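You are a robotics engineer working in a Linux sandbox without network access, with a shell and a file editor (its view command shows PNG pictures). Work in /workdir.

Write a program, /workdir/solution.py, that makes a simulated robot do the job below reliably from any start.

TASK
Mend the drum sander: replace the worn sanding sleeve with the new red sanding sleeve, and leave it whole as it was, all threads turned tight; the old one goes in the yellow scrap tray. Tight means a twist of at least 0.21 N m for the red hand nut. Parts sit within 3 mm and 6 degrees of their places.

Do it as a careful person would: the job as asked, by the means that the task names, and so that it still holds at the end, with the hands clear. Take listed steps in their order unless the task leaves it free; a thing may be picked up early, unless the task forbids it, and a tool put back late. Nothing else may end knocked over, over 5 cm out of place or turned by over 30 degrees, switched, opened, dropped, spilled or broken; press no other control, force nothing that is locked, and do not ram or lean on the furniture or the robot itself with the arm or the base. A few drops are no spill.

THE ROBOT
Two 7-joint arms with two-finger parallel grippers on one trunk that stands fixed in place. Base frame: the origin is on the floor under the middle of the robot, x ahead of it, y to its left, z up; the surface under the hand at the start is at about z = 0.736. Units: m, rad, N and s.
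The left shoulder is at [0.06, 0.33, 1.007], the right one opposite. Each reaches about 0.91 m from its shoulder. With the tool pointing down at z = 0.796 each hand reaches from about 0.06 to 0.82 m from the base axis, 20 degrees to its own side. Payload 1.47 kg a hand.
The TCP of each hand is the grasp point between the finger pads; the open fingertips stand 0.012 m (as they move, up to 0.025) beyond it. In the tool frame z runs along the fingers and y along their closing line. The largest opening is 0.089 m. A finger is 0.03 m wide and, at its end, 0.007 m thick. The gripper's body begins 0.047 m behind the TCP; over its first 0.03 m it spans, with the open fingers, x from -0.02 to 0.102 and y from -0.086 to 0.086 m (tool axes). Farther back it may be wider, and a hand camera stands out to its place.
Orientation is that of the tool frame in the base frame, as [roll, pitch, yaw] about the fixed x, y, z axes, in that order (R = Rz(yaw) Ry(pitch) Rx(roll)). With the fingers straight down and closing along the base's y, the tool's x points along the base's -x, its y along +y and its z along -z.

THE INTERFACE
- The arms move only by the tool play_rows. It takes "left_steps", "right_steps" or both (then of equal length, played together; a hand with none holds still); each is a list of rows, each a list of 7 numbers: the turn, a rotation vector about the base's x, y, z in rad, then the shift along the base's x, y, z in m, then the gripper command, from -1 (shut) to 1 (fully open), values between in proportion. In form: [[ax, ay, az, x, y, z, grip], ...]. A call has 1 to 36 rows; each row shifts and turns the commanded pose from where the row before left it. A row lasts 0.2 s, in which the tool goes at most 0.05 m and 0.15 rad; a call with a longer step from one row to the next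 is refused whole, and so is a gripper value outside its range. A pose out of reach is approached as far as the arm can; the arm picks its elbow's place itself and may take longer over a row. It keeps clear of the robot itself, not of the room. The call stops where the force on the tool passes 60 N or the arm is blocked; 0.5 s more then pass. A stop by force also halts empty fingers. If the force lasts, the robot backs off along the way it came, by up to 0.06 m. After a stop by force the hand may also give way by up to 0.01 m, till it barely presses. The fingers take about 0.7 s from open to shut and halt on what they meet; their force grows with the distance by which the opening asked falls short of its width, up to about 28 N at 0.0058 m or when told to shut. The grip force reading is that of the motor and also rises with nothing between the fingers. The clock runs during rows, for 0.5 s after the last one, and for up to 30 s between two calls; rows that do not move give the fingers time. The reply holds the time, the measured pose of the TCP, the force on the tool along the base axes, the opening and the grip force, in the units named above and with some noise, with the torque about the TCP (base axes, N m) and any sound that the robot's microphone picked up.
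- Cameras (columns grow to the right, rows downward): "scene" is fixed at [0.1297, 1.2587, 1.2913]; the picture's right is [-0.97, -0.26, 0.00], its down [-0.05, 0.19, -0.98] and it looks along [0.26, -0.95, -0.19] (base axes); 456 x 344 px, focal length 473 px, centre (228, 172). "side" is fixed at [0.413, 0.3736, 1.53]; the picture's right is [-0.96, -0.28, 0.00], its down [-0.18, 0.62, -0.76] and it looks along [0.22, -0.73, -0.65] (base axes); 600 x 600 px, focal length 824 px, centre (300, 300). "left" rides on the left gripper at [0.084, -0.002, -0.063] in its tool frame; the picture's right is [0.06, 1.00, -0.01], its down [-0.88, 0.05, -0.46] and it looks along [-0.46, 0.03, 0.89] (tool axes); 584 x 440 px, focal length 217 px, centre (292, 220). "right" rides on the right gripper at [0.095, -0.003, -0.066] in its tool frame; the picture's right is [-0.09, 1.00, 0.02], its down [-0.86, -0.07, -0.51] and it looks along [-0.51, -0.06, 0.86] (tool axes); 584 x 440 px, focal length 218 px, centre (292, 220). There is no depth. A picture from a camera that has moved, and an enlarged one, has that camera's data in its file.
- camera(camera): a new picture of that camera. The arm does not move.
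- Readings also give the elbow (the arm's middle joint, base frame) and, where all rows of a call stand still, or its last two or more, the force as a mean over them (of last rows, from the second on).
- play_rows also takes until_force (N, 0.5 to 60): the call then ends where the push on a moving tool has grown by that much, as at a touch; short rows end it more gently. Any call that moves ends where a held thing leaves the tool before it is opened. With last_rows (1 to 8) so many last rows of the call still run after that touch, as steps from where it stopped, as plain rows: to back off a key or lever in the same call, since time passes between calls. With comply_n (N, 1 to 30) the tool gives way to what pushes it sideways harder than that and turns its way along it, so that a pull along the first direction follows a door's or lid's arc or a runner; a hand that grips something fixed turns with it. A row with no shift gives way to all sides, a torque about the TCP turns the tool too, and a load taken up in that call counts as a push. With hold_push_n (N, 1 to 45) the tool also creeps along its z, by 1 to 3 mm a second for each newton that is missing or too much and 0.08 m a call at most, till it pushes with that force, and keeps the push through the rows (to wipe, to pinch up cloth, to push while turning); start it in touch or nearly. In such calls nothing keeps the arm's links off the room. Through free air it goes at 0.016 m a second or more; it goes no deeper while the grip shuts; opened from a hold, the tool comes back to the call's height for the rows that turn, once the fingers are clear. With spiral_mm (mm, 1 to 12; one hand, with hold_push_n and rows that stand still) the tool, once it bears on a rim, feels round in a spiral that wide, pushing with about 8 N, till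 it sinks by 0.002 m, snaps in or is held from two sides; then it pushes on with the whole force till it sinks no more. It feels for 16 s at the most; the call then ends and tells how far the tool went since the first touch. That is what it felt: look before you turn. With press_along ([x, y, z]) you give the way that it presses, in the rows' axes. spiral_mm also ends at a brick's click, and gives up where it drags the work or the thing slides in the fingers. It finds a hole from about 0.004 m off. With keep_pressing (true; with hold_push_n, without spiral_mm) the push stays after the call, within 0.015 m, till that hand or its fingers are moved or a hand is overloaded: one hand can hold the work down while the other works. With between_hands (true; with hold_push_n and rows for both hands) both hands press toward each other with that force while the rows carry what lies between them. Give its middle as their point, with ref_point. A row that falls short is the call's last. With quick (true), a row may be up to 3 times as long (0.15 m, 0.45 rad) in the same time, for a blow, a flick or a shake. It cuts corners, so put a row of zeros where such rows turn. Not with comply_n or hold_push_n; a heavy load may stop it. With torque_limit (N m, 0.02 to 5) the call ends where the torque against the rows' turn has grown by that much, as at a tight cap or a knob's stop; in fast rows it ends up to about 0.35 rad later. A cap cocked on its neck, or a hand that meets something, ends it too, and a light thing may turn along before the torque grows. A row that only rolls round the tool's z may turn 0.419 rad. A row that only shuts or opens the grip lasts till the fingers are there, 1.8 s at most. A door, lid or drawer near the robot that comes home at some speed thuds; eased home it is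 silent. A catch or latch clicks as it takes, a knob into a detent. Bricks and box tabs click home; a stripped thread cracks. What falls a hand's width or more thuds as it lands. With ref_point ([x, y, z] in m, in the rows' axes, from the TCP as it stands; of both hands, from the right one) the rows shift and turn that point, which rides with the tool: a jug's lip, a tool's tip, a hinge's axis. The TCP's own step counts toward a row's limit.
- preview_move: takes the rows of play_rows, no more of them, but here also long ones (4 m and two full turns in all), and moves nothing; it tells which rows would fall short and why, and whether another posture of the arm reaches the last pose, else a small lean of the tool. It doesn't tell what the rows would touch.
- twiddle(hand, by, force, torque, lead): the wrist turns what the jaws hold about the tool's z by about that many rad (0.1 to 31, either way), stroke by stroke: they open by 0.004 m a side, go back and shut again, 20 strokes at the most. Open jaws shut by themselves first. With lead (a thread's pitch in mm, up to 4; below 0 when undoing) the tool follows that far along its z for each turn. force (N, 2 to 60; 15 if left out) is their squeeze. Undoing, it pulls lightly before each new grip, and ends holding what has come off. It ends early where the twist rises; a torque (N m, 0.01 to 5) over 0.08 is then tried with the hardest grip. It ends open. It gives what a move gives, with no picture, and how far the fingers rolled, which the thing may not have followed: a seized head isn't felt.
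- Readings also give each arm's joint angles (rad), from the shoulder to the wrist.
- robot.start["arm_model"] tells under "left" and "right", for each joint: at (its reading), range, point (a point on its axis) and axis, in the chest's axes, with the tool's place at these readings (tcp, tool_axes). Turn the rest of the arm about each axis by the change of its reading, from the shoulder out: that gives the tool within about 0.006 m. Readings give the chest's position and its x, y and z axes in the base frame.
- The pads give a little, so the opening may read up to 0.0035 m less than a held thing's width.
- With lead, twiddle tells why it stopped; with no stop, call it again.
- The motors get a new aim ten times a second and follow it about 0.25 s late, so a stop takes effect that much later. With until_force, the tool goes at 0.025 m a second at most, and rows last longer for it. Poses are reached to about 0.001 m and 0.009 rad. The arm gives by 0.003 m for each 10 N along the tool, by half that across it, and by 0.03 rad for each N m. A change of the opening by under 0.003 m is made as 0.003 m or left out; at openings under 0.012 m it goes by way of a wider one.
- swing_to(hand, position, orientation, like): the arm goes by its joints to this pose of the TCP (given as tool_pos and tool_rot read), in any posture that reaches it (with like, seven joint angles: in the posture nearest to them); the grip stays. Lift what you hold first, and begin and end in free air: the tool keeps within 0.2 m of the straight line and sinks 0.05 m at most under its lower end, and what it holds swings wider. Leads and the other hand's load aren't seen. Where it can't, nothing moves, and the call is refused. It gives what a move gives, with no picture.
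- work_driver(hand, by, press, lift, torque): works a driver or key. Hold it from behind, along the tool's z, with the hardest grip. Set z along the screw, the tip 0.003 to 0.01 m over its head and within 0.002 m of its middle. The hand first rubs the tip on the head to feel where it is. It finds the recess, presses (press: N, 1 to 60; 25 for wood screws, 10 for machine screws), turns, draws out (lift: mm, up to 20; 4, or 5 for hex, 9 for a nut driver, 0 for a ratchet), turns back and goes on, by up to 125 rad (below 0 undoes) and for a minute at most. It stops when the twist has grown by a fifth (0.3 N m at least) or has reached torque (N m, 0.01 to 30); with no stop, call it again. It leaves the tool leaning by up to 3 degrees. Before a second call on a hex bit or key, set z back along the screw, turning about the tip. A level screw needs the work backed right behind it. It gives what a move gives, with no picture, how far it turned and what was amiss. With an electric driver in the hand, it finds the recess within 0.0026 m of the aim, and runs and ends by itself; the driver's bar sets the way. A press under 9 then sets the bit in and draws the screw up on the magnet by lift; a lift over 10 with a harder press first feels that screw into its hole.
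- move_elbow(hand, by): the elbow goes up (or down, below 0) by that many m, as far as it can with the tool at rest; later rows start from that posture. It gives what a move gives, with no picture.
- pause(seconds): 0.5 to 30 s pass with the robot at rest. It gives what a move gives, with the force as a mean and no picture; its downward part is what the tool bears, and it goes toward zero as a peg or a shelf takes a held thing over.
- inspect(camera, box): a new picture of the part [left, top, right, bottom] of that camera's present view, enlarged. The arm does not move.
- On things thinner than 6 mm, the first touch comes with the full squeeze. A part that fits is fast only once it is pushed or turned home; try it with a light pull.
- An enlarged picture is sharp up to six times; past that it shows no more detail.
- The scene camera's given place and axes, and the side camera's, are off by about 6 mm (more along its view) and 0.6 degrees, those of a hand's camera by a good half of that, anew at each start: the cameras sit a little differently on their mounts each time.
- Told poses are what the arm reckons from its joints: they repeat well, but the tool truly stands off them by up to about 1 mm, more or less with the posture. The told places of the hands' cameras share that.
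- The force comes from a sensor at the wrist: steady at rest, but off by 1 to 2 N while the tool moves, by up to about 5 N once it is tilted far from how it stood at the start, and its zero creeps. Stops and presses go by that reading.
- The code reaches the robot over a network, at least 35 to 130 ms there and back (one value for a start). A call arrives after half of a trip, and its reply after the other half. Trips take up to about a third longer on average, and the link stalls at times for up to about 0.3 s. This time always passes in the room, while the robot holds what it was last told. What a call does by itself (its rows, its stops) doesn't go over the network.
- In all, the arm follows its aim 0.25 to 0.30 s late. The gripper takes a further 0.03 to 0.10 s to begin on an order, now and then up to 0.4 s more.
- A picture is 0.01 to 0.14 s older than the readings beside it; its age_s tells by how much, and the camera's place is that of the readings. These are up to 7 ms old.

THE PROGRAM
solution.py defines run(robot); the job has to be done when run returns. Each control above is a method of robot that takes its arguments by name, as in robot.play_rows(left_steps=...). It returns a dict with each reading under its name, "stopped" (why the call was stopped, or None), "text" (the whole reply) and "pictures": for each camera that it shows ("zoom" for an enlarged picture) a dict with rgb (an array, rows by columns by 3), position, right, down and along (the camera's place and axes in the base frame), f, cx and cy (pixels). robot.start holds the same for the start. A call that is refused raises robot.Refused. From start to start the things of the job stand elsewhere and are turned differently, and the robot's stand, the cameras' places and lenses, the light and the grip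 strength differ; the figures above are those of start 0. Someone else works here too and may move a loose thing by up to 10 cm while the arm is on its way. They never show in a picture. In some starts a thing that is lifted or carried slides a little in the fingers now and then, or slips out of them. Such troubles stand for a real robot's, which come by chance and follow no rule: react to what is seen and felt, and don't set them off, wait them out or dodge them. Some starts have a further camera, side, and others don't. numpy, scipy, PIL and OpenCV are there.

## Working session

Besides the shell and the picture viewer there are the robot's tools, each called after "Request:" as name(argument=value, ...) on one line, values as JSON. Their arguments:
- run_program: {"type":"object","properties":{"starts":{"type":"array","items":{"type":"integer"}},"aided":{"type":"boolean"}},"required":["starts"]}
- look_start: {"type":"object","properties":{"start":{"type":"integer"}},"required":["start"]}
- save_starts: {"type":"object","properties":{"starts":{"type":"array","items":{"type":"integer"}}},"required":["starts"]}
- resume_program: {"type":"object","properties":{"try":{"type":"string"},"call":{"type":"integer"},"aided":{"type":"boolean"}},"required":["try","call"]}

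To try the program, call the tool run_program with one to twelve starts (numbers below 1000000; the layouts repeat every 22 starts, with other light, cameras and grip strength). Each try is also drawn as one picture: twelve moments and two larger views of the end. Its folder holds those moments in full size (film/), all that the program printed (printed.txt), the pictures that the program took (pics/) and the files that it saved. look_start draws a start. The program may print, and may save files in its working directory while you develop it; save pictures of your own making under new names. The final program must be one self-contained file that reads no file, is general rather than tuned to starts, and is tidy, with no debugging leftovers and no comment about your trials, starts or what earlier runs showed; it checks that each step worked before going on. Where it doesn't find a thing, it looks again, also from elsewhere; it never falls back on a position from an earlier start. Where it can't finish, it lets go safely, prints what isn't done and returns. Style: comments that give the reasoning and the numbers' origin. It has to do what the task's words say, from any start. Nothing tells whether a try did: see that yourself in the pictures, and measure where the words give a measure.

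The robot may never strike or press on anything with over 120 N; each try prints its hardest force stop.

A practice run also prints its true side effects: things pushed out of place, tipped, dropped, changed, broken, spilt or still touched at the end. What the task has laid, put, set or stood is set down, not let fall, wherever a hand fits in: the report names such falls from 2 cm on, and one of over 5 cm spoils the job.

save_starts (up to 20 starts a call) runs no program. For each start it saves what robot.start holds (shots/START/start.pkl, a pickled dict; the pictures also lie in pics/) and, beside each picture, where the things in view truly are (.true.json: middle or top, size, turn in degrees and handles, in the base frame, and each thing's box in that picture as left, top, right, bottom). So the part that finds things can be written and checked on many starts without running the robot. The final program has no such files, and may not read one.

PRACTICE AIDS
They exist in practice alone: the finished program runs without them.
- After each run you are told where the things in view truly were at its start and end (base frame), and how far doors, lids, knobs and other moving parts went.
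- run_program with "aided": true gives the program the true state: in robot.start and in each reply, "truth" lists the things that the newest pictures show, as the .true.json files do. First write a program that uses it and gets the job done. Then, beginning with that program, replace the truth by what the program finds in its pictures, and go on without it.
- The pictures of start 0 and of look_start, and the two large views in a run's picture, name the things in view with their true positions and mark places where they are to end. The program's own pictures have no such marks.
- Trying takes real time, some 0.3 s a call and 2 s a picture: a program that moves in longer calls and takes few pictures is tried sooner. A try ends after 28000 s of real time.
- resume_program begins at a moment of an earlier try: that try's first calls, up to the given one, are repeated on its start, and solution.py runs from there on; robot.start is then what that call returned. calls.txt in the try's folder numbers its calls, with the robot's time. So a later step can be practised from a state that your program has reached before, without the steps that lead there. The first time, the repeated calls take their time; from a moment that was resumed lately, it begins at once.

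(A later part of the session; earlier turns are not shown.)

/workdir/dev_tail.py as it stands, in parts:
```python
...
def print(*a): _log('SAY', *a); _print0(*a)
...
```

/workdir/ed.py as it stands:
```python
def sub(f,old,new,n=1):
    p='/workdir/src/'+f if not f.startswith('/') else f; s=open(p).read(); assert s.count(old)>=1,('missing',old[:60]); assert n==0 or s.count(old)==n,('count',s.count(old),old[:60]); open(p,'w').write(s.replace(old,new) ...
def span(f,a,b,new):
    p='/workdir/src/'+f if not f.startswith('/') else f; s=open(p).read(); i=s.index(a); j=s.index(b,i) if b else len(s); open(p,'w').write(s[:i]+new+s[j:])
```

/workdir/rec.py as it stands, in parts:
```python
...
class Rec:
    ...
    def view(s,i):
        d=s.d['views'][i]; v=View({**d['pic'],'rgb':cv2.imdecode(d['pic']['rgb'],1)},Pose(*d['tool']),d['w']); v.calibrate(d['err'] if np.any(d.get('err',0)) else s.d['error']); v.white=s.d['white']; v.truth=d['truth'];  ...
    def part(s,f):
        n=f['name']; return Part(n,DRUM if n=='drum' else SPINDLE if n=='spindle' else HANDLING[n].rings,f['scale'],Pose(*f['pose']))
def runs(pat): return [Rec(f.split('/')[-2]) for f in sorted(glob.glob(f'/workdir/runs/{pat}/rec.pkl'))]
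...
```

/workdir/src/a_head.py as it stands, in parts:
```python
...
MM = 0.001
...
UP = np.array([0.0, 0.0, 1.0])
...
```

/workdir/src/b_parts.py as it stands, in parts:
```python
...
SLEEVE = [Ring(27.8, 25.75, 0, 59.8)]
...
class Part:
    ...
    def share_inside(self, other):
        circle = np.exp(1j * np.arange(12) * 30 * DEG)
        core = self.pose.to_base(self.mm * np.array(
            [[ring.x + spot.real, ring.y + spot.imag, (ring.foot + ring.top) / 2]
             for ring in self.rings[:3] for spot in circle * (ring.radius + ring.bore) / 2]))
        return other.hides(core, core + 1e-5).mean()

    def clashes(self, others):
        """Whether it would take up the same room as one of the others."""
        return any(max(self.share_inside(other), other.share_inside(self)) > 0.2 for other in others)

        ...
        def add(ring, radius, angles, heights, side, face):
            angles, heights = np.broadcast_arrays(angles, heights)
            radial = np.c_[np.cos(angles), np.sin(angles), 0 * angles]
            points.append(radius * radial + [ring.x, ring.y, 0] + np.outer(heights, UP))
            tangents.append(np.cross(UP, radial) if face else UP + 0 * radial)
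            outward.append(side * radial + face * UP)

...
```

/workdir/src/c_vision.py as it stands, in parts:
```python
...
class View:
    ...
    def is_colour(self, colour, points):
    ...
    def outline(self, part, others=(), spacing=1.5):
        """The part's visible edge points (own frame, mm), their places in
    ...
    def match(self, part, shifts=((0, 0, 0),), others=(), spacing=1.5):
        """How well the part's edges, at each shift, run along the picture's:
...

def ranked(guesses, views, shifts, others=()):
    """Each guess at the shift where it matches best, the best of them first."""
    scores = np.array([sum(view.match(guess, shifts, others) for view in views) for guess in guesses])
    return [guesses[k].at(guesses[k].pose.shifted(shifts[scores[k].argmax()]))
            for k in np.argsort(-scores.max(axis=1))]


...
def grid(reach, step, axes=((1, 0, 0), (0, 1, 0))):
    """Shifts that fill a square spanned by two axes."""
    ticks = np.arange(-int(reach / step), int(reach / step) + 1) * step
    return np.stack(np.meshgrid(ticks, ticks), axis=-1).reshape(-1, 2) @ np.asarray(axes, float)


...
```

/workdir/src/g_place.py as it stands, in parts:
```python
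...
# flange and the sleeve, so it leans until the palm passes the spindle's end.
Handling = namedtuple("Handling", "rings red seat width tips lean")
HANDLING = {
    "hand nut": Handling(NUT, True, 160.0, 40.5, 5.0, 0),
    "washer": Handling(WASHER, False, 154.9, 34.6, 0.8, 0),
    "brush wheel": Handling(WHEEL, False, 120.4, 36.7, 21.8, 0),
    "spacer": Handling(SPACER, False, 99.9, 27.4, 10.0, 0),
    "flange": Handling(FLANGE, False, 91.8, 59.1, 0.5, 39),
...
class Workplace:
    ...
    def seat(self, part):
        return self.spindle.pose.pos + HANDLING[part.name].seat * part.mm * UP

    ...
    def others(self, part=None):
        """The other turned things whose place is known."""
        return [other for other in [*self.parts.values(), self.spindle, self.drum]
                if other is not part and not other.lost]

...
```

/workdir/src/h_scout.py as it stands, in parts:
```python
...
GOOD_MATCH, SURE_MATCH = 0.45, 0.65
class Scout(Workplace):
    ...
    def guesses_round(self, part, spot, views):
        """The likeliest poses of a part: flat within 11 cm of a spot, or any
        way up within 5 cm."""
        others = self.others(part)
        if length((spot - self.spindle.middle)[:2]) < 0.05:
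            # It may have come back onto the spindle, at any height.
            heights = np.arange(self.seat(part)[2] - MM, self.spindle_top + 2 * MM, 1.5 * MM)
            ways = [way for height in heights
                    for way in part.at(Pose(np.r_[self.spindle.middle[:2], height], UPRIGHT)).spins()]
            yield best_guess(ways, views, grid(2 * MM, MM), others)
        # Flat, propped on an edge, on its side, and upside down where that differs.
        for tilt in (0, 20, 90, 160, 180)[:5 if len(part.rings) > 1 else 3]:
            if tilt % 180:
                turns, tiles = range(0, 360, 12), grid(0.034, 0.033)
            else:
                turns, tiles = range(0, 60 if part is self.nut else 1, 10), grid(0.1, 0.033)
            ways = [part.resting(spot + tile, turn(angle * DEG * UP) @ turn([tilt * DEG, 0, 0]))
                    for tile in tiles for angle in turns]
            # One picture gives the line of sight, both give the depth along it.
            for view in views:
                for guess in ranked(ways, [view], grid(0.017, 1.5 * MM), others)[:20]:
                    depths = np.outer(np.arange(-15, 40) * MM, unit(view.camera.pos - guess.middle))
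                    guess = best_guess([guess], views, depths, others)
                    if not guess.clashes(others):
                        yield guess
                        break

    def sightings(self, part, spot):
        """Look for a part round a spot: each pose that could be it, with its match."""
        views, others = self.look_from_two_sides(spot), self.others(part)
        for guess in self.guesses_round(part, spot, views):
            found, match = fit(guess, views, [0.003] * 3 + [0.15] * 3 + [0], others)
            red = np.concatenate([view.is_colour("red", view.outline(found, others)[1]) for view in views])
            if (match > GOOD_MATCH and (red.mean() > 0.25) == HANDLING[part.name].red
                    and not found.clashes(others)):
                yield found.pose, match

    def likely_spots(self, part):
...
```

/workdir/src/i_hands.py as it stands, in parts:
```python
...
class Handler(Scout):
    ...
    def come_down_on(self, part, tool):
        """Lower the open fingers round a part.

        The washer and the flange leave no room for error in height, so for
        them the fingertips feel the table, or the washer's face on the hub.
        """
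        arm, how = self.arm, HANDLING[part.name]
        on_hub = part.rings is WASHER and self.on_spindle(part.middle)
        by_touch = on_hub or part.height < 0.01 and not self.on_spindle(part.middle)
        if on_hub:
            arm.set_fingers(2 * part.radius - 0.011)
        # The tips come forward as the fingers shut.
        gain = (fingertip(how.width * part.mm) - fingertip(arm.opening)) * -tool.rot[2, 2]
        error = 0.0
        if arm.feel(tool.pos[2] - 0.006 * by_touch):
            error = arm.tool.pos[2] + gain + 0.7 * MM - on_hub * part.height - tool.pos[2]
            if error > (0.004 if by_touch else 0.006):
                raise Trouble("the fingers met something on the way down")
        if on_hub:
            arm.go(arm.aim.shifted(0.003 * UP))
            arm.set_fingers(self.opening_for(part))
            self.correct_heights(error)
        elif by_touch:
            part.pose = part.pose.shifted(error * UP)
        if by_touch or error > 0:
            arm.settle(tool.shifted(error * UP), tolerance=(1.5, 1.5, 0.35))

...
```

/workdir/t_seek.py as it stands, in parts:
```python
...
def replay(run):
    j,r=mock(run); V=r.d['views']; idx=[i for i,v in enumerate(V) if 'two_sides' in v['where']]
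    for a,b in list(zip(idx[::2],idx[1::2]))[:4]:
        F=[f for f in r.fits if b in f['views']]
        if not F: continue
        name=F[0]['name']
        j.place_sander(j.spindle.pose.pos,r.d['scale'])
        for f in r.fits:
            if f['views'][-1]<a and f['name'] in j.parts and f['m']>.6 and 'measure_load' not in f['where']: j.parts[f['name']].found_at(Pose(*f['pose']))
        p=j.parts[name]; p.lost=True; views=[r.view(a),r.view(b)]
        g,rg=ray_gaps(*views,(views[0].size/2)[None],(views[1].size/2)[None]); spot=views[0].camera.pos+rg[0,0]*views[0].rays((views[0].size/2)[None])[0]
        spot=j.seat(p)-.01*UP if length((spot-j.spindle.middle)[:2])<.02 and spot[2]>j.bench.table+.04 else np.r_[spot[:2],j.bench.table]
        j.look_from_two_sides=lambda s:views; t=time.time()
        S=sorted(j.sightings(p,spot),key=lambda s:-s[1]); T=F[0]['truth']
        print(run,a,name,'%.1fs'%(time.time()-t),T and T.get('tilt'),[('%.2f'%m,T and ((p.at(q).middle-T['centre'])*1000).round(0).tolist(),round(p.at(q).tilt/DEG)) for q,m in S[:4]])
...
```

```bash
cd /workdir; cat /tmp/bash_jobs.1000/d81f1606d8c1/rc; tail -n +19 /tmp/bash_jobs.1000/d81f1606d8c1/stdout | cut -c1-200; cat /tmp/bash_jobs.1000/d81f1606d8c1/stderr | tail -5
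```

```text
0
014_start1 105 hand nut 59.2s 0 [('0.86', [0.0, -1.0, -1.0], 1), ('0.86', [0.0, -1.0, -1.0], 1), ('0.86', [0.0, -1.0, -1.0], 1), ('0.72', [-0.0, -1.0, 6.0], 179)]
014_start1 138 hand nut 49.0s 0 [('0.86', [0.0, -1.0, -1.0], 1), ('0.86', [0.0, -1.0, -1.0], 1), ('0.86', [0.0, -1.0, -1.0], 1), ('0.73', [-0.0, -1.0, 6.0], 179)]
014_start1 171 hand nut 45.6s 0 [('0.85', [-0.0, -1.0, -1.0], 1), ('0.85', [-0.0, -1.0, -1.0], 1), ('0.85', [0.0, -1.0, -1.0], 1), ('0.74', [1.0, -1.0, -1.0], 7)]
014_start1 204 hand nut 53.7s 0 [('0.86', [-0.0, -1.0, -1.0], 1), ('0.86', [-0.0, -1.0, -1.0], 1), ('0.86', [-0.0, -1.0, -1.0], 1), ('0.55', [1.0, 1.0, -3.0], 17)]
014_start10 61 flange 16.2s 0 [('0.93', [-0.0, -1.0, 0.0], 1), ('0.93', [-0.0, -1.0, 0.0], 1), ('0.93', [-0.0, -1.0, 0.0], 1)]
014_start10 98 hand nut 39.2s 0 [('0.85', [-1.0, -0.0, -1.0], 1)]
014_start10 128 hand nut 39.7s 0 [('0.86', [-1.0, -0.0, -1.0], 0)]
014_start10 158 hand nut 38.0s 0 [('0.87', [-1.0, -0.0, -1.0], 1)]
014_start11 91 hand nut 51.6s 0 []
014_start11 123 hand nut 42.1s 0 []
014_start11 155 hand nut 44.8s 0 []
014_start11 187 hand nut 42.1s 0 []
014_start2 69 washer 12.3s 0 [('0.96', [0.0, 0.0, 0.0], 3), ('0.96', [0.0, 0.0, 0.0], 3), ('0.95', [0.0, 1.0, -0.0], 4), ('0.92', [0.0, 0.0, 1.0], 6)]
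014_start2 95 hand nut 60.6s 0 [('0.80', [-1.0, 1.0, -1.0], 1), ('0.80', [-1.0, 1.0, -1.0], 1), ('0.80', [-1.0, 1.0, -1.0], 1), ('0.72', [-0.0, 1.0, -1.0], 6)]
014_start2 125 hand nut 62.9s 0 [('0.79', [-1.0, 1.0, -1.0], 1), ('0.79', [-1.0, 1.0, -1.0], 1), ('0.79', [-1.0, 1.0, -1.0], 1), ('0.55', [0.0, 1.0, -2.0], 17)]
014_start2 155 hand nut 45.3s 0 [('0.81', [-1.0, 1.0, -1.0], 1), ('0.80', [-0.0, 1.0, -1.0], 1), ('0.80', [-0.0, 1.0, -1.0], 1), ('0.54', [0.0, 1.0, -2.0], 21)]
014_start3 96 hand nut 48.5s 0 [('0.83', [-1.0, -0.0, -0.0], 0), ('0.83', [-1.0, -0.0, -0.0], 0), ('0.82', [-1.0, -0.0, -0.0], 0), ('0.66', [-1.0, -0.0, 6.0], 180)]
014_start3 127 hand nut 49.2s 0 [('0.84', [-0.0, -0.0, -0.0], 1), ('0.84', [-0.0, -0.0, -0.0], 1), ('0.84', [-0.0, -0.0, -0.0], 1), ('0.68', [-1.0, -0.0, 6.0], 179)]
014_start3 158 hand nut 47.5s 0 [('0.83', [-0.0, -1.0, -1.0], 1), ('0.82', [-0.0, -1.0, -1.0], 1), ('0.82', [-0.0, -1.0, -1.0], 1), ('0.66', [-0.0, -1.0, 6.0], 179)]
014_start3 189 hand nut 44.4s 0 [('0.80', [-0.0, -0.0, -0.0], 1), ('0.80', [-0.0, -0.0, -0.0], 1), ('0.80', [-0.0, -0.0, -0.0], 1), ('0.63', [-0.0, -0.0, 6.0], 179)]
014_start4 34 washer 9.7s 0 [('0.96', [-1.0, -1.0, -2.0], 4), ('0.96', [-1.0, -1.0, -2.0], 4), ('0.96', [-1.0, -1.0, -2.0], 3), ('0.94', [-1.0, -1.0, -2.0], 7)]
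014_start4 41 washer 9.2s 0 [('0.96', [-0.0, -1.0, -2.0], 4), ('0.96', [-0.0, -1.0, -2.0], 3), ('0.96', [-0.0, -1.0, -2.0], 3), ('0.92', [-0.0, -1.0, -1.0], 8)]
014_start4 48 washer 9.0s 0 [('0.96', [-1.0, -1.0, -3.0], 4), ('0.95', [-1.0, -1.0, -3.0], 3), ('0.95', [-1.0, -1.0, -3.0], 3), ('0.94', [-1.0, -1.0, -2.0], 8)]
014_start5 88 hand nut 40.1s 0 []
014_start5 120 hand nut 40.0s 0 []
014_start5 152 hand nut 40.3s 0 []
014_start5 155 hand nut 39.1s 0 []
014_start6 57 spacer 9.9s 0 [('0.95', [0.0, 1.0, -0.0], 1), ('0.95', [0.0, 1.0, -0.0], 1)]
014_start7 34 brush wheel 17.7s 0 []
014_start8 128 hand nut 46.0s 0 [('0.60', [-0.0, -1.0, 4.0], 179), ('0.48', [-2.0, -0.0, 0.0], 161)]
014_start8 187 hand nut 43.3s 0 [('0.85', [0.0, -1.0, -2.0], 2), ('0.61', [-0.0, -1.0, 4.0], 179), ('0.46', [-1.0, -1.0, -2.0], 26)]
014_start8 246 hand nut 51.2s 0 [('0.85', [0.0, -1.0, -2.0], 2), ('0.60', [-0.0, -1.0, 5.0], 178)]
014_start8 305 hand nut 46.0s 0 [('0.84', [0.0, -1.0, -2.0], 2), ('0.84', [0.0, -1.0, -2.0], 2), ('0.64', [-4.0, 0.0, -3.0], 20), ('0.61', [-0.0, -1.0, 4.0], 179)]
014_start9 59 flange 12.2s 0 [('0.91', [0.0, -0.0, 0.0], 1), ('0.91', [0.0, -0.0, 0.0], 1), ('0.91', [0.0, -0.0, 0.0], 0)]
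014_start9 123 hand nut 36.0s 0 []
014_start9 188 hand nut 39.4s 0 []
014_start9 251 hand nut 40.9s 0 []
015_start20 [[ 0.55 -0.48 -0.06  2.57  2.11 -0.48 -1.82]] [ True]
swing [ 0.49 -0.3   1.01] [ 0.56 -0.36 -0.13  2.5   2.01 -0.41 -1.77] [0.]
swing [ 0.53 -0.3   1.  ] [ 0.49 -0.23 -0.13  2.4   2.02 -0.31 -1.83] [0.]
swing [ 0.57 -0.3   0.99] [-0.26 -0.19  0.53  2.52  1.14 -0.11 -0.92] [0.]
swing [ 0.61 -0.29  0.98] [ 0.06 -0.07  0.01  2.52  0.06 -0.17 -0.05] [0.]
go [ 0.69 -0.29  0.98]
0.563051700592041
015_start20 [[ 0.26  0.08  0.06  2.76  0.5  -0.58 -0.19]] [ True]
go [ 0.53 -0.27  0.95]
swing [ 0.69 -0.29  0.98] [ 0.07  0.17 -0.01  2.23  0.   -0.12  0.  ] [0.]
go [ 0.69 -0.29  0.98]
0.773364782333374
014_start3 [[-0.88  0.29  0.83  2.55 -0.51 -0.41 -0.  ]] [ True]
swing [ 0.6  -0.26  0.92] [-0.8   0.19  0.74  2.52 -0.58 -0.37  0.2 ] [0.]
swing [ 0.6  -0.27  0.94] [-0.67  0.1   0.59  2.48 -0.67 -0.31  0.4 ] [0.]
swing [ 0.61 -0.28  0.96] [-0.45  0.04  0.36  2.43 -0.82 -0.24  0.63] [0.]
swing [ 0.62 -0.29  0.99] [ 0.19 -0.02 -0.13  2.46 -0.09 -0.15  0.07] [0.]
go [ 0.7  -0.28  0.99]
0.7360835075378418
014_start8 [[ 0.29  0.36 -0.13  2.28 -1.   -0.51  0.6 ]] [ True]
swing [ 0.59 -0.03  0.98] [ 0.58  0.14 -0.06  2.29 -0.01 -0.15  0.02] [0.]
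go [0.66 0.01 0.98]
0.5495741367340088
014_start1 [[-0.07  0.26 -0.13  2.51  0.81 -0.54 -0.33]] [ True]
swing [ 0.63 -0.26  0.98] [-0.11  0.02  0.24  2.42  0.01 -0.15 -0.01] [0.]
go [ 0.71 -0.25  0.98]
0.9053993225097656
```

```bash
cd /workdir; grep -n "SAY" runs/015_start20/log.txt | cut -c1-150; grep -n "FIT.*washer" runs/015_start20/log.txt | cut -c1-200
```

```text
293:SAY new sleeve: there is no free way for the hand; trying again
302:SAY new sleeve: there is no free way for the hand; trying again
440:SAY washer: it slipped out of the fingers; trying again
595:SAY The new sleeve is on, the nut is tight and the old sleeve is in the tray.
153:FIT transfer>measure_load washer v33 m0.73 [ 690.6 -290.3  919.2] tilt [ 0.7 -0. ] T1 s0.925 ERR [-0.4 -0.3 -0.8] true tilt 0 size [0.032, 0.032, 0.005]
158:FIT transfer>park>set_down>measure_load washer v34 m0.84 [ 589.3 -649.8  823.9] tilt [ 1.6 -0.6] T2 s0.925 ERR [-1.7  0.2 -2.1] true tilt 0 size [0.032, 0.032, 0.005]
164:FIT transfer>park>set_down>confirm washer v35 m0.90 [ 591.9 -651.1  744.6] tilt [ 0. -0.] T0 s0.925 ERR [-0.1 -0.1  0.6] true tilt 0 size [0.032, 0.032, 0.005]
429:FIT transfer>take>confirm washer v72 m0.90 [ 591.9 -651.6  744.3] tilt [ 0. -0.] T0 s0.925 ERR [-0.1 -0.6  0.3] true tilt 0 size [0.032, 0.032, 0.005]
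437:FIT transfer>measure_load washer v73 m0.84 [ 590.3 -650.3  822.4] tilt [ 1.1 -0.5] T1 s0.925 ERR [-0.7  0.7 -1.6] true tilt 0 size [0.032, 0.032, 0.005]
450:FIT transfer>seek>examine washer v75 m0.57 [ 693.7 -289.9  886.2] tilt [13.   0.9] T13 s0.925 ERR [-2.3 42.1 14.2] true tilt 180 size [0.032, 0.032, 0.005]
451:FIT transfer>seek>examine washer v75 m0.84 [ 696.2 -332.7  871.4] tilt [-0.3  0.2] T0 s0.925 ERR [ 0.2 -0.7 -0.6] true tilt 180 size [0.032, 0.032, 0.005]
452:FIT transfer>seek>examine washer v75 m0.84 [ 696.3 -332.6  872.1] tilt [ 2.9 -3.5] T5 s0.925 ERR [ 0.3 -0.6  0.1] true tilt 180 size [0.032, 0.032, 0.005]
453:FIT transfer>seek>examine washer v75 m0.12 [ 661.7 -317.8  923.3] tilt [-21.6  53. ] T89 s0.925 ERR [-34.3  14.2  51.3] true tilt 180 size [0.032, 0.032, 0.005]
458:FIT transfer>take>confirm washer v76 m0.92 [ 696.  -332.6  871.7] tilt [-0.3  0.2] T0 s0.925 ERR [ 0.  -0.6 -0.3] true tilt 180 size [0.032, 0.032, 0.005]
467:FIT transfer>measure_load washer v77 m0.74 [ 696.2 -332.6  915.1] tilt [ 0.3 -0.4] T1 s0.925 ERR [ 0.2  0.4 -0.9] true tilt 180 size [0.032, 0.032, 0.005]
472:FIT transfer>mount>line_up>measure_load washer v78 m0.74 [ 692.4 -290.   920.2] tilt [ 0.9 -0.1] T1 s0.925 ERR [-0.6  0.  -0.8] true tilt 180 size [0.032, 0.032, 0.005]
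478:FIT transfer>mount>confirm washer v79 m0.91 [ 692.8 -290.   889. ] tilt [0. 0.] T0 s0.925 ERR [0.8 0.  1. ] true tilt 180 size [0.032, 0.032, 0.005]
```

```bash
cd /workdir; grep -n "spacing" src/*.py | cut -c1-140; python3 - <<'E'
from ed import *
sub('/workdir/t_seek.py',"list(zip(idx[::2],idx[1::2]))[:4]","list(zip(idx[::2],idx[1::2]))[:1]")
sub('/workdir/t_seek.py',"        S=sorted(","""        if len(sys.argv)>2:
            print(spot,j.bench.table,j.spindle.middle,F[0]['truth'],[(f['m'].round(2),f['pose'][0]) for f in F])
            for f in F: print([(o.name,r.part(f).share_inside(o),o.share_inside(r.part(f))) for o in j.others(p) if r.part(f).clashes([o])])
            continue
        S=sorted(""")
E
for r in 015_start20 014_start11 014_start5 014_start9 014_start7; do python3 t_seek.py $r v; done
```

```text
src/b_parts.py:133:    def edges(self, eye, spacing=1.5):
src/b_parts.py:149:                angles = np.linspace(0, 2 * np.pi, int(2 * np.pi * radius / spacing), False)
src/b_parts.py:154:                heights = np.arange(ring.foot + spacing, ring.top, spacing)
src/b_parts.py:175:    def edges(self, eye, spacing=None):
src/c_vision.py:81:    def outline(self, part, others=(), spacing=1.5):
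src/c_vision.py:84:        own, tangents = part.edges(self.camera.pos, spacing)
src/c_vision.py:95:    def match(self, part, shifts=((0, 0, 0),), others=(), spacing=1.5):
src/c_vision.py:98:        _, points, normals = self.outline(part, others, spacing)
src/c_vision.py:102:        return (found * np.conj(normals) ** 2).real.sum(axis=1) / max(len(points), 100 / spacing)
[ 0.54 -0.29  0.74] 0.742757521940018 [ 0.69 -0.29  0.82] {'name': 'thick washer', 'centre': [0.696, -0.332, 0.872], 'size': [0.032, 0.032, 0.005], 'yaw': 105.0, 'tilt': 180, 'foot_top_z': [0.869, 0.874]} [(np.float64(0.57), array([ 0.69, -0.29,  0.88])), (np.float64(0.84), array([ 0.7 , -0.33,  0.87])), (np.float64(0.84), array([ 0.7 , -0.33,  0.87])), (np.float64(0.12), array([ 0.66, -0.32,  0.92]))]
[('brush wheel', np.float64(0.4166666666666667), np.float64(0.0))]
[]
[]
[]
[ 0.62 -0.13  0.75] 0.7473748537667607 [ 0.69 -0.13  0.83] {'name': 'red hand nut', 'centre': [0.686, -0.129, 0.905], 'size': [0.041, 0.037, 0.02], 'yaw': -149.0, 'tilt': 0, 'foot_top_z': [0.895, 0.915]} [(np.float64(0.79), array([ 0.69, -0.13,  0.9 ])), (np.float64(0.8), array([ 0.69, -0.13,  0.9 ])), (np.float64(0.3), array([ 0.68, -0.12,  0.89])), (np.float64(0.27), array([ 0.73, -0.14,  0.91])), (np.float64(0.44), array([ 0.69, -0.13,  0.92])), (np.float64(0.18), array([ 0.67, -0.12,  0.9 ]))]
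[]
[]
[('spindle', np.float64(0.08333333333333333), np.float64(0.25))]
[]
[('spindle', np.float64(0.0), np.float64(0.25))]
[]
[ 0.48 -0.06  0.73] 0.7329798147577833 [ 0.68 -0.07  0.82] {'name': 'red hand nut', 'centre': [0.675, -0.066, 0.9], 'size': [0.043, 0.039, 0.022], 'yaw': -40.0, 'tilt': 0, 'foot_top_z': [0.889, 0.91]} [(np.float64(0.55), array([ 0.68, -0.07,  0.89])), (np.float64(0.55), array([ 0.68, -0.07,  0.89])), (np.float64(0.46), array([ 0.67, -0.06,  0.89])), (np.float64(0.09), array([ 0.65, -0.11,  0.93])), (np.float64(0.41), array([ 0.67, -0.07,  0.9 ])), (np.float64(0.01), array([ 0.64, -0.11,  0.9 ]))]
[]
[]
[('spindle', np.float64(0.08333333333333333), np.float64(0.20833333333333334))]
[]
[('washer', np.float64(0.0), np.float64(0.6666666666666666))]
[]
[ 0.69 -0.04  0.82] 0.7417312857082908 [ 0.69 -0.04  0.82] {'name': 'steel flange', 'centre': [0.686, -0.039, 0.83], 'size': [0.055, 0.055, 0.008], 'yaw': -65.0, 'tilt': 0, 'foot_top_z': [0.826, 0.834]} [(np.float64(0.88), array([ 0.69, -0.04,  0.83])), (np.float64(0.88), array([ 0.69, -0.04,  0.83])), (np.float64(0.77), array([ 0.69, -0.04,  0.83])), (np.float64(0.24), array([ 0.69, -0.09,  0.83]))]
[]
[]
[('drum', np.float64(0.25), np.float64(0.0))]
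[]
[0.43 0.08 0.73] 0.7324964936505939 [ 0.66 -0.08  0.82] {'name': 'small brush wheel', 'centre': [0.43, 0.077, 0.749], 'size': [0.094, 0.094, 0.033], 'yaw': -53.0, 'tilt': 0, 'foot_top_z': [0.733, 0.766]} [(np.float64(0.88), array([0.43, 0.08, 0.73])), (np.float64(0.4), array([0.43, 0.08, 0.74])), (np.float64(0.3), array([0.45, 0.09, 0.77])), (np.float64(0.51), array([0.43, 0.08, 0.76])), (np.float64(0.69), array([0.43, 0.08, 0.77]))]
[]
[]
[]
[]
[]
```

```bash
cd /workdir; python3 - <<'E'
from ed import *
span('/workdir/t_seek.py',"        spot=j.seat(p)","        j.look_from","        spot=j.seat(p)-.01*UP if np.median([f['pose'][0][2] for f in F])>j.bench.table+.06 else np.r_[spot[:2],j.bench.table]\n")
sub('c_vision.py','def ranked(guesses, views, shifts, others=()):','def ranked(guesses, views, shifts, others=(), spacing=1.5):')
sub('c_vision.py','''    scores = np.array([sum(view.match(guess, shifts, others) for view in views) for guess in guesses])
''','''    scores = np.array([sum(view.match(guess, shifts, others, spacing) for view in views)
                       for guess in guesses])
''')
sub('h_scout.py','grid(0.017, 1.5 * MM), others)[:20]','grid(0.017, 1.5 * MM), others, spacing=3)[:20]')
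E
python3 - <<'E'
from rec import *
# red share of outlines for all good fits
import collections
D=collections.defaultdict(list)
for r in runs('01[45]_*'):
    seen=set()
    for f in r.fits:
        if f['m']>.7 and ('take>confirm' in f['where'] or 'examine' in f['where']) and (f['name'],f['where']) not in seen:
            seen.add((f['name'],f['where']))
            v=r.view(f['views'][-1]); p=r.part(f); D[f['name']].append(round(float(v.is_colour('red',v.outline(p)[1]).mean()),2))
for k,v in D.items(): print(k,sorted(v))
E
```

```text
new sleeve [0.39, 0.42, 0.51, 0.52, 0.58, 0.58, 0.61, 0.61, 0.64, 0.65, 0.65, 0.67, 0.67, 0.68, 0.68, 0.68, 0.72, 0.72, 0.75, 0.76, 0.78]
flange [0.0, 0.0, 0.0, 0.0, 0.0, 0.0, 0.0, 0.0, 0.0, 0.0, 0.0, 0.0, 0.0, 0.0, 0.0, 0.0, 0.0, 0.0, 0.0, 0.0, 0.0, 0.0, 0.0, 0.0]
spacer [0.0, 0.0, 0.0, 0.0, 0.0, 0.0, 0.0, 0.0, 0.0, 0.0, 0.0, 0.0, 0.0, 0.0, 0.0, 0.0, 0.0, 0.0, 0.0, 0.0, 0.01]
brush wheel [0.0, 0.0, 0.0, 0.0, 0.0, 0.0, 0.0, 0.0, 0.0, 0.0, 0.0, 0.01, 0.01, 0.02, 0.02, 0.03, 0.06, 0.75, 0.88]
washer [0.0, 0.0, 0.0, 0.0, 0.0, 0.0, 0.0, 0.0, 0.0, 0.0, 0.0, 0.0, 0.0, 0.0, 0.0, 0.0, 0.0, 0.0, 0.0, 0.0, 0.0, 0.0, 0.0]
hand nut [0.59, 0.66, 0.71, 0.79, 0.8, 0.81, 0.81, 0.83, 0.84, 0.86, 0.86, 0.87, 0.88, 0.9, 0.9, 0.91, 0.91, 0.91, 0.92, 0.92, 0.92, 0.93, 0.94, 0.95, 0.95, 0.96, 0.97]
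```

```bash
cd /workdir; python3 - <<'E'
from ed import *
sub('h_scout.py','''            red = np.concatenate([view.is_colour("red", view.outline(found, others)[1]) for view in views])
            if (match > GOOD_MATCH and (red.mean() > 0.25) == HANDLING[part.name].red
                    and not found.clashes(others)):
                yield found.pose, match
''','''            if match < GOOD_MATCH or found.clashes(others):
                continue
            # The two sleeves differ in colour only.
            red = np.concatenate([view.is_colour("red", view.outline(found, others)[1]) for view in views])
            if part.rings is not SLEEVE or (red.mean() > 0.25) == (part.name == "new sleeve"):
                yield found.pose, match
''')
sub('g_place.py','"rings red seat','"rings seat')
sub('g_place.py',' True,','',0); sub('g_place.py',' False,','',0)
sub('i_hands.py','if error > (0.004 if by_touch else 0.006):','if error > (0.004 if by_touch and not on_hub else 0.007):')
E
git diff --no-index --stat src_015b src | tail -12; git diff --no-index src_015b/g_place.py src/g_place.py | grep '^[+-]'; ./build.sh; for r in 015_start20 014_start11 014_start7 015_start17; do timeout 100 python3 t_seek.py $r; done
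```

```text
2092 solution.py
015_start20 74 washer 3.6s 180 [('0.84', [0.0, -1.0, 0.0], 4), ('0.83', [0.0, -1.0, 0.0], 4), ('0.83', [0.0, -1.0, -0.0], 2), ('0.82', [0.0, -1.0, -0.0], 1)]
014_start11 91 hand nut 18.3s 0 [('0.81', [1.0, 1.0, 1.0], 1), ('0.81', [1.0, 1.0, 1.0], 1), ('0.81', [1.0, 1.0, 1.0], 1), ('0.64', [1.0, 1.0, 8.0], 179)]
014_start7 34 brush wheel 7.3s 0 [('0.88', [-0.0, 0.0, 2.0], 0), ('0.88', [-0.0, 0.0, 2.0], 0), ('0.70', [-0.0, 0.0, 3.0], 180), ('0.70', [-0.0, 0.0, 3.0], 180)]
015_start17 58 spacer 3.7s 0 [('0.90', [-0.0, -1.0, 1.0], 1), ('0.90', [-0.0, -1.0, 1.0], 1)]bash: git: command not found
bash: git: command not found
```

Request:
run_program(starts=[40,41,42,43,44,45,46,47,52,53,58,61], aided=true)

```text
start 40: the program ran to its end; ended at 857 s after 474 calls; force stops 0; side effects: none; picture: runs/016_start40/film.png
truly, at the start (base frame, m): steel flange middle [0.671, -0.109, 0.774], turned -91.0 degrees; steel flange middle [0.671, -0.109, 0.842], turned -91.0 degrees; small brush wheel middle [0.671, -0.109, 0.882], turned -91.0 degrees; thick washer middle [0.671, -0.109, 0.901], turned -91.0 degrees; red sanding sleeve middle [0.637, -0.204, 0.778], turned 83.0 degrees; red hand nut middle [0.671, -0.109, 0.916], turned 76.0 degrees; worn sanding sleeve middle [0.671, -0.109, 0.808], turned -91.0 degrees; yellow scrap tray top [0.582, -0.347, 0.753], turned -86.0 degrees; wood stain tin middle [0.584, 0.065, 0.808], turned -75.0 degrees
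truly, at the end (base frame, m): steel flange middle [0.672, -0.109, 0.774], turned -91.0 degrees; steel flange middle [0.672, -0.109, 0.842], turned -46.0 degrees; small brush wheel middle [0.672, -0.109, 0.882], turned -91.0 degrees; thick washer middle [0.672, -0.109, 0.901], turned -137.0 degrees; red sanding sleeve middle [0.672, -0.109, 0.808], turned 90.0 degrees; red hand nut middle [0.671, -0.109, 0.916], turned 153.0 degrees; worn sanding sleeve middle [0.582, -0.35, 0.782], turned -113.0 degrees; yellow scrap tray top [0.582, -0.347, 0.753], turned -86.0 degrees; wood stain tin middle [0.584, 0.065, 0.808], turned -75.0 degrees; yellow scrap tray middle [0.582, -0.347, 0.763], turned -86.0 degrees; leaflet middle [0.862, -0.218, 0.883], turned -92.0 degrees
The new sleeve is on, the nut is tight and the old sleeve is in the tray.

start 41: the program ran to its end; ended at 1040 s after 582 calls; force stops 0; side effects: none; picture: runs/016_start41/film.png
truly, at the start (base frame, m): steel flange middle [0.673, -0.138, 0.769], turned -93.0 degrees; steel flange middle [0.673, -0.138, 0.832], turned -93.0 degrees; small brush wheel middle [0.673, -0.138, 0.87], turned -93.0 degrees; thick washer middle [0.673, -0.138, 0.888], turned -93.0 degrees; red sanding sleeve middle [0.697, -0.248, 0.772], turned 168.0 degrees; red hand nut middle [0.673, -0.138, 0.903], turned 73.0 degrees; worn sanding sleeve middle [0.673, -0.138, 0.8], turned -93.0 degrees; yellow scrap tray top [0.634, -0.402, 0.749], turned -85.0 degrees
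truly, at the end (base frame, m): steel flange middle [0.673, -0.137, 0.769], turned -93.0 degrees; small brush wheel middle [0.673, -0.137, 0.87], turned -88.0 degrees; thick washer middle [0.674, -0.138, 0.888], turned -93.0 degrees; red sanding sleeve middle [0.674, -0.137, 0.8], turned 163.0 degrees; red hand nut middle [0.673, -0.138, 0.901], turned -108.0 degrees; worn sanding sleeve middle [0.632, -0.405, 0.776], turned -110.0 degrees; yellow scrap tray top [0.634, -0.403, 0.749], turned -85.0 degrees
spacer: it slipped out of the fingers; trying again
flange: it slipped out of the fingers; trying again
hand nut: it has slid in the fingers; trying again
hand nut: the fingers did not get it; trying again
The new sleeve is on, the nut is tight and the old sleeve is in the tray.

start 42: the program ran to its end; ended at 862 s after 467 calls; force stops 0; side effects: none; picture: runs/016_start42/film.png
truly, at the start (base frame, m): steel flange middle [0.692, -0.29, 0.766], turned -104.0 degrees; steel flange middle [0.692, -0.29, 0.831], turned -104.0 degrees; brass spacer middle [0.692, -0.29, 0.844], turned -104.0 degrees; small brush wheel middle [0.692, -0.29, 0.869], turned -104.0 degrees; thick washer middle [0.692, -0.29, 0.888], turned -104.0 degrees; red sanding sleeve middle [0.54, -0.275, 0.77], turned -131.0 degrees; red hand nut middle [0.692, -0.29, 0.901], turned -104.0 degrees; worn sanding sleeve middle [0.692, -0.29, 0.798], turned -104.0 degrees; yellow scrap tray top [0.593, -0.489, 0.745], turned -100.0 degrees; yellow scrap tray middle [0.593, -0.489, 0.756], turned -100.0 degrees
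truly, at the end (base frame, m): steel flange middle [0.692, -0.29, 0.766], turned -104.0 degrees; steel flange middle [0.692, -0.29, 0.831], turned -104.0 degrees; brass spacer middle [0.692, -0.29, 0.844], turned -104.0 degrees; small brush wheel middle [0.692, -0.289, 0.869], turned -104.0 degrees; thick washer middle [0.692, -0.29, 0.888], turned -104.0 degrees; red sanding sleeve middle [0.692, -0.29, 0.798], turned -134.0 degrees; red hand nut middle [0.692, -0.29, 0.901], turned -37.0 degrees; worn sanding sleeve middle [0.592, -0.49, 0.773], turned -124.0 degrees; yellow scrap tray top [0.593, -0.489, 0.745], turned -100.0 degrees
The new sleeve is on, the nut is tight and the old sleeve is in the tray.

start 43: the program ran to its end; ended at 849 s after 462 calls; force stops 0; side effects: none; picture: runs/016_start43/film.png
truly, at the start (base frame, m): steel flange middle [0.692, -0.178, 0.756], turned -97.0 degrees; steel flange middle [0.692, -0.178, 0.821], turned -97.0 degrees; brass spacer middle [0.692, -0.178, 0.834], turned -97.0 degrees; small brush wheel middle [0.692, -0.178, 0.86], turned -97.0 degrees; thick washer middle [0.692, -0.178, 0.878], turned -97.0 degrees; red sanding sleeve middle [0.667, -0.26, 0.759], turned -11.0 degrees; red hand nut middle [0.692, -0.178, 0.892], turned -97.0 degrees; worn sanding sleeve middle [0.692, -0.178, 0.788], turned -97.0 degrees; yellow scrap tray top [0.629, -0.448, 0.735], turned -91.0 degrees; water bottle middle [0.477, -0.285, 0.794], turned 146.0 degrees
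truly, at the end (base frame, m): steel flange middle [0.693, -0.177, 0.756], turned -97.0 degrees; steel flange middle [0.692, -0.177, 0.821], turned -95.0 degrees; small brush wheel middle [0.693, -0.178, 0.86], turned -96.0 degrees; thick washer middle [0.693, -0.178, 0.878], turned -94.0 degrees; red sanding sleeve middle [0.693, -0.177, 0.788], turned -94.0 degrees; red hand nut middle [0.692, -0.178, 0.892], turned 168.0 degrees; worn sanding sleeve middle [0.629, -0.45, 0.763], turned -167.0 degrees; yellow scrap tray top [0.629, -0.448, 0.735], turned -91.0 degrees; water bottle middle [0.477, -0.285, 0.794], turned 146.0 degrees; wood stain tin middle [0.742, 0.048, 0.79], turned 157.0 degrees
The new sleeve is on, the nut is tight and the old sleeve is in the tray.

start 44: the program ran to its end; ended at 996 s after 564 calls; force stops 0; side effects: none; picture: runs/016_start44/film.png
truly, at the start (base frame, m): steel flange middle [0.677, -0.186, 0.762], turned -91.0 degrees; steel flange middle [0.677, -0.186, 0.829], turned -91.0 degrees; brass spacer middle [0.677, -0.186, 0.843], turned -91.0 degrees; small brush wheel middle [0.677, -0.186, 0.87], turned -91.0 degrees; thick washer middle [0.677, -0.186, 0.889], turned -91.0 degrees; red sanding sleeve middle [0.508, -0.224, 0.766], turned -111.0 degrees; red hand nut middle [0.677, -0.186, 0.907], turned -129.0 degrees; worn sanding sleeve middle [0.677, -0.186, 0.795], turned -91.0 degrees; yellow scrap tray top [0.651, -0.459, 0.74], turned -93.0 degrees
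truly, at the end (base frame, m): steel flange middle [0.677, -0.186, 0.762], turned -91.0 degrees; steel flange middle [0.677, -0.186, 0.829], turned -93.0 degrees; brass spacer middle [0.677, -0.186, 0.843], turned -76.0 degrees; small brush wheel middle [0.676, -0.186, 0.87], turned -91.0 degrees; thick washer middle [0.677, -0.186, 0.889], turned -92.0 degrees; red sanding sleeve middle [0.677, -0.185, 0.795], turned -111.0 degrees; red hand nut middle [0.677, -0.186, 0.903], turned 16.0 degrees; worn sanding sleeve middle [0.65, -0.459, 0.77], turned -117.0 degrees; yellow scrap tray top [0.65, -0.458, 0.74], turned -93.0 degrees
spacer: it slipped out of the fingers; trying again
flange: it slipped out of the fingers; trying again
The new sleeve is on, the nut is tight and the old sleeve is in the tray.

start 45: the program ran to its end; ended at 925 s after 525 calls; force stops 0; side effects: none; picture: runs/016_start45/film.png
truly, at the start (base frame, m): steel flange middle [0.714, -0.244, 0.762], turned -101.0 degrees; steel flange middle [0.714, -0.244, 0.83], turned -101.0 degrees; small brush wheel middle [0.714, -0.244, 0.871], turned -101.0 degrees; thick washer middle [0.714, -0.244, 0.891], turned -101.0 degrees; red sanding sleeve middle [0.728, -0.131, 0.765], turned 85.0 degrees; red hand nut middle [0.714, -0.244, 0.908], turned 26.0 degrees; worn sanding sleeve middle [0.714, -0.244, 0.796], turned -101.0 degrees; yellow scrap tray top [0.568, -0.4, 0.74], turned 13.0 degrees; wood stain tin middle [0.596, -0.035, 0.795], turned -63.0 degrees; small spray bottle middle [0.351, -0.557, 0.848], turned 100.0 degrees; yellow scrap tray middle [0.568, -0.4, 0.751], turned 13.0 degrees
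truly, at the end (base frame, m): steel flange middle [0.714, -0.244, 0.762], turned -100.0 degrees; steel flange middle [0.714, -0.243, 0.83], turned -100.0 degrees; small brush wheel middle [0.714, -0.243, 0.871], turned -99.0 degrees; thick washer middle [0.714, -0.244, 0.891], turned -99.0 degrees; red sanding sleeve middle [0.714, -0.244, 0.796], turned 149.0 degrees; red hand nut middle [0.714, -0.244, 0.905], turned -99.0 degrees; worn sanding sleeve middle [0.567, -0.4, 0.769], turned -114.0 degrees; yellow scrap tray top [0.568, -0.4, 0.74], turned 13.0 degrees; wood stain tin middle [0.596, -0.035, 0.795], turned -63.0 degrees
The new sleeve is on, the nut is tight and the old sleeve is in the tray.

start 46: the program ran to its end; ended at 914 s after 500 calls; force stops 0; side effects: none; picture: runs/016_start46/film.png
truly, at the start (base frame, m): steel flange middle [0.689, -0.252, 0.763], turned -94.0 degrees; steel flange middle [0.689, -0.252, 0.827], turned -94.0 degrees; small brush wheel middle [0.689, -0.252, 0.865], turned -94.0 degrees; thick washer middle [0.689, -0.252, 0.884], turned -94.0 degrees; red sanding sleeve middle [0.481, -0.397, 0.766], turned -34.0 degrees; red hand nut middle [0.689, -0.252, 0.899], turned -126.0 degrees; worn sanding sleeve middle [0.689, -0.252, 0.794], turned -94.0 degrees; yellow scrap tray top [0.685, -0.419, 0.742], turned -112.0 degrees; small spray bottle middle [0.641, -0.061, 0.85], turned -153.0 degrees; short silver stud middle [0.667, 0.195, 0.753], turned -94.0 degrees
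truly, at the end (base frame, m): steel flange middle [0.689, -0.252, 0.763], turned -129.0 degrees; steel flange middle [0.688, -0.252, 0.827], turned -99.0 degrees; small brush wheel middle [0.689, -0.252, 0.865], turned -101.0 degrees; thick washer middle [0.689, -0.252, 0.884], turned 162.0 degrees; red sanding sleeve middle [0.689, -0.252, 0.794], turned -58.0 degrees; red hand nut middle [0.689, -0.252, 0.897], turned -120.0 degrees; worn sanding sleeve middle [0.685, -0.42, 0.77], turned -109.0 degrees; yellow scrap tray top [0.685, -0.419, 0.742], turned -112.0 degrees; small spray bottle middle [0.641, -0.061, 0.85], turned -153.0 degrees
washer: it slipped out of the fingers; trying again
brush wheel: the fingers did not get it; trying again
The new sleeve is on, the nut is tight and the old sleeve is in the tray.

start 47: the program ran to its end; ended at 835 s after 473 calls; force stops 0; side effects: none; picture: runs/016_start47/film.png
truly, at the start (base frame, m): steel flange middle [0.707, -0.283, 0.774], turned -100.0 degrees; steel flange middle [0.707, -0.283, 0.837], turned -100.0 degrees; small brush wheel middle [0.707, -0.283, 0.876], turned -100.0 degrees; thick washer middle [0.707, -0.283, 0.894], turned -100.0 degrees; red sanding sleeve middle [0.595, -0.253, 0.777], turned 67.0 degrees; red hand nut middle [0.707, -0.283, 0.907], turned -100.0 degrees; worn sanding sleeve middle [0.707, -0.283, 0.805], turned -100.0 degrees; yellow scrap tray top [0.665, -0.434, 0.753], turned 45.0 degrees
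truly, at the end (base frame, m): steel flange middle [0.707, -0.283, 0.774], turned -100.0 degrees; steel flange middle [0.707, -0.283, 0.837], turned -101.0 degrees; small brush wheel middle [0.707, -0.283, 0.876], turned -100.0 degrees; thick washer middle [0.707, -0.283, 0.894], turned -101.0 degrees; red sanding sleeve middle [0.707, -0.283, 0.805], turned 63.0 degrees; red hand nut middle [0.707, -0.283, 0.907], turned 173.0 degrees; worn sanding sleeve middle [0.666, -0.433, 0.781], turned -114.0 degrees; yellow scrap tray top [0.665, -0.434, 0.753], turned 45.0 degrees
The new sleeve is on, the nut is tight and the old sleeve is in the tray.

start 52: the program ran to its end; ended at 1132 s after 644 calls; force stops 0; side effects: none; picture: runs/016_start52/film.png
truly, at the start (base frame, m): steel flange middle [0.668, 0.009, 0.761], turned -86.0 degrees; steel flange middle [0.668, 0.009, 0.826], turned -86.0 degrees; brass spacer middle [0.668, 0.009, 0.839], turned -86.0 degrees; small brush wheel middle [0.668, 0.009, 0.865], turned -86.0 degrees; thick washer middle [0.668, 0.009, 0.883], turned -86.0 degrees; red sanding sleeve middle [0.59, -0.08, 0.764], turned 175.0 degrees; red hand nut middle [0.668, 0.009, 0.897], turned -86.0 degrees; worn sanding sleeve middle [0.668, 0.009, 0.793], turned -86.0 degrees; yellow scrap tray top [0.686, -0.29, 0.74], turned -100.0 degrees; water bottle middle [0.568, 0.15, 0.799], turned -54.0 degrees
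truly, at the end (base frame, m): steel flange middle [0.669, 0.009, 0.761], turned -86.0 degrees; steel flange middle [0.668, 0.009, 0.826], turned -85.0 degrees; brass spacer middle [0.668, 0.009, 0.839], turned -71.0 degrees; small brush wheel middle [0.668, 0.009, 0.865], turned -92.0 degrees; thick washer middle [0.669, 0.009, 0.883], turned -85.0 degrees; red sanding sleeve middle [0.669, 0.009, 0.793], turned 178.0 degrees; red hand nut middle [0.668, 0.009, 0.897], turned -70.0 degrees; worn sanding sleeve middle [0.686, -0.289, 0.768], turned -111.0 degrees; yellow scrap tray top [0.687, -0.29, 0.74], turned -100.0 degrees; water bottle middle [0.568, 0.15, 0.799], turned -54.0 degrees
brush wheel: the fingers did not get it; trying again
The new sleeve is on, the nut is tight and the old sleeve is in the tray.

start 53: the program ran to its end; ended at 1328 s after 740 calls; force stops 0; side effects: none; picture: runs/016_start53/film.png
truly, at the start (base frame, m): steel flange middle [0.686, -0.038, 0.765], turned -85.0 degrees; steel flange middle [0.686, -0.038, 0.83], turned -85.0 degrees; brass spacer middle [0.686, -0.038, 0.843], turned -85.0 degrees; small brush wheel middle [0.686, -0.038, 0.869], turned -85.0 degrees; thick washer middle [0.686, -0.038, 0.888], turned -85.0 degrees; red sanding sleeve middle [0.581, -0.183, 0.768], turned 136.0 degrees; red hand nut middle [0.686, -0.038, 0.904], turned 33.0 degrees; worn sanding sleeve middle [0.686, -0.038, 0.797], turned -85.0 degrees; yellow scrap tray top [0.707, -0.283, 0.744], turned -90.0 degrees
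truly, at the end (base frame, m): steel flange middle [0.686, -0.038, 0.765], turned -85.0 degrees; steel flange middle [0.685, -0.039, 0.83], turned -81.0 degrees; brass spacer middle [0.686, -0.038, 0.843], turned -51.0 degrees; small brush wheel middle [0.686, -0.039, 0.869], turned -83.0 degrees; thick washer middle [0.686, -0.038, 0.888], turned -84.0 degrees; red sanding sleeve middle [0.686, -0.039, 0.797], turned 146.0 degrees; red hand nut middle [0.686, -0.038, 0.902], turned -130.0 degrees; worn sanding sleeve middle [0.707, -0.283, 0.773], turned -106.0 degrees; yellow scrap tray top [0.707, -0.283, 0.744], turned -90.0 degrees
hand nut: it does not come off its thread; trying again
spacer: it slipped out of the fingers; trying again
The new sleeve is on, the nut is tight and the old sleeve is in the tray.

start 58: the program ran to its end; ended at 869 s after 497 calls; force stops 0; side effects: none; picture: runs/016_start58/film.png
truly, at the start (base frame, m): steel flange middle [0.696, -0.214, 0.755], turned -92.0 degrees; steel flange middle [0.696, -0.214, 0.818], turned -92.0 degrees; brass spacer middle [0.696, -0.214, 0.832], turned -92.0 degrees; small brush wheel middle [0.696, -0.214, 0.857], turned -92.0 degrees; thick washer middle [0.696, -0.214, 0.875], turned -92.0 degrees; red sanding sleeve middle [0.527, -0.221, 0.758], turned -113.0 degrees; red hand nut middle [0.696, -0.214, 0.89], turned -115.0 degrees; worn sanding sleeve middle [0.696, -0.214, 0.786], turned -92.0 degrees; yellow scrap tray top [0.691, -0.507, 0.735], turned -89.0 degrees; short silver stud middle [0.649, 0.228, 0.746], turned -92.0 degrees
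truly, at the end (base frame, m): steel flange middle [0.696, -0.214, 0.755], turned -92.0 degrees; steel flange middle [0.696, -0.213, 0.818], turned -92.0 degrees; brass spacer middle [0.697, -0.214, 0.832], turned -93.0 degrees; small brush wheel middle [0.696, -0.214, 0.857], turned -93.0 degrees; thick washer middle [0.696, -0.214, 0.875], turned -93.0 degrees; red sanding sleeve middle [0.696, -0.214, 0.786], turned -114.0 degrees; red hand nut middle [0.696, -0.214, 0.888], turned 17.0 degrees; worn sanding sleeve middle [0.69, -0.508, 0.762], turned -116.0 degrees; yellow scrap tray top [0.692, -0.507, 0.735], turned -89.0 degrees
The new sleeve is on, the nut is tight and the old sleeve is in the tray.

start 61: the program ran to its end; ended at 997 s after 547 calls; force stops 0; side effects: none; picture: runs/016_start61/film.png
truly, at the start (base frame, m): steel flange middle [0.645, -0.027, 0.772], turned -91.0 degrees; steel flange middle [0.645, -0.027, 0.835], turned -91.0 degrees; brass spacer middle [0.645, -0.027, 0.848], turned -91.0 degrees; small brush wheel middle [0.645, -0.027, 0.874], turned -91.0 degrees; thick washer middle [0.645, -0.027, 0.892], turned -91.0 degrees; red sanding sleeve middle [0.65, 0.084, 0.775], turned 5.0 degrees; red hand nut middle [0.645, -0.027, 0.905], turned -91.0 degrees; worn sanding sleeve middle [0.645, -0.027, 0.803], turned -91.0 degrees; yellow scrap tray top [0.614, -0.294, 0.752], turned -100.0 degrees
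truly, at the end (base frame, m): steel flange middle [0.645, -0.027, 0.772], turned -91.0 degrees; steel flange middle [0.645, -0.027, 0.835], turned -25.0 degrees; brass spacer middle [0.645, -0.027, 0.848], turned -42.0 degrees; small brush wheel middle [0.645, -0.027, 0.874], turned -91.0 degrees; thick washer middle [0.646, -0.027, 0.892], turned -60.0 degrees; red sanding sleeve middle [0.645, -0.026, 0.803], turned 72.0 degrees; red hand nut middle [0.645, -0.027, 0.905], turned 179.0 degrees; worn sanding sleeve middle [0.615, -0.294, 0.779], turned -115.0 degrees; yellow scrap tray top [0.615, -0.294, 0.752], turned -100.0 degrees; leaflet middle [0.843, 0.069, 0.887], turned -97.0 degrees
washer: it slipped out of the fingers; trying again
spacer: it slipped out of the fingers; trying again
spacer: the fingers did not get it; trying again
flange: it slipped out of the fingers; trying again
The new sleeve is on, the nut is tight and the old sleeve is in the tray.
```

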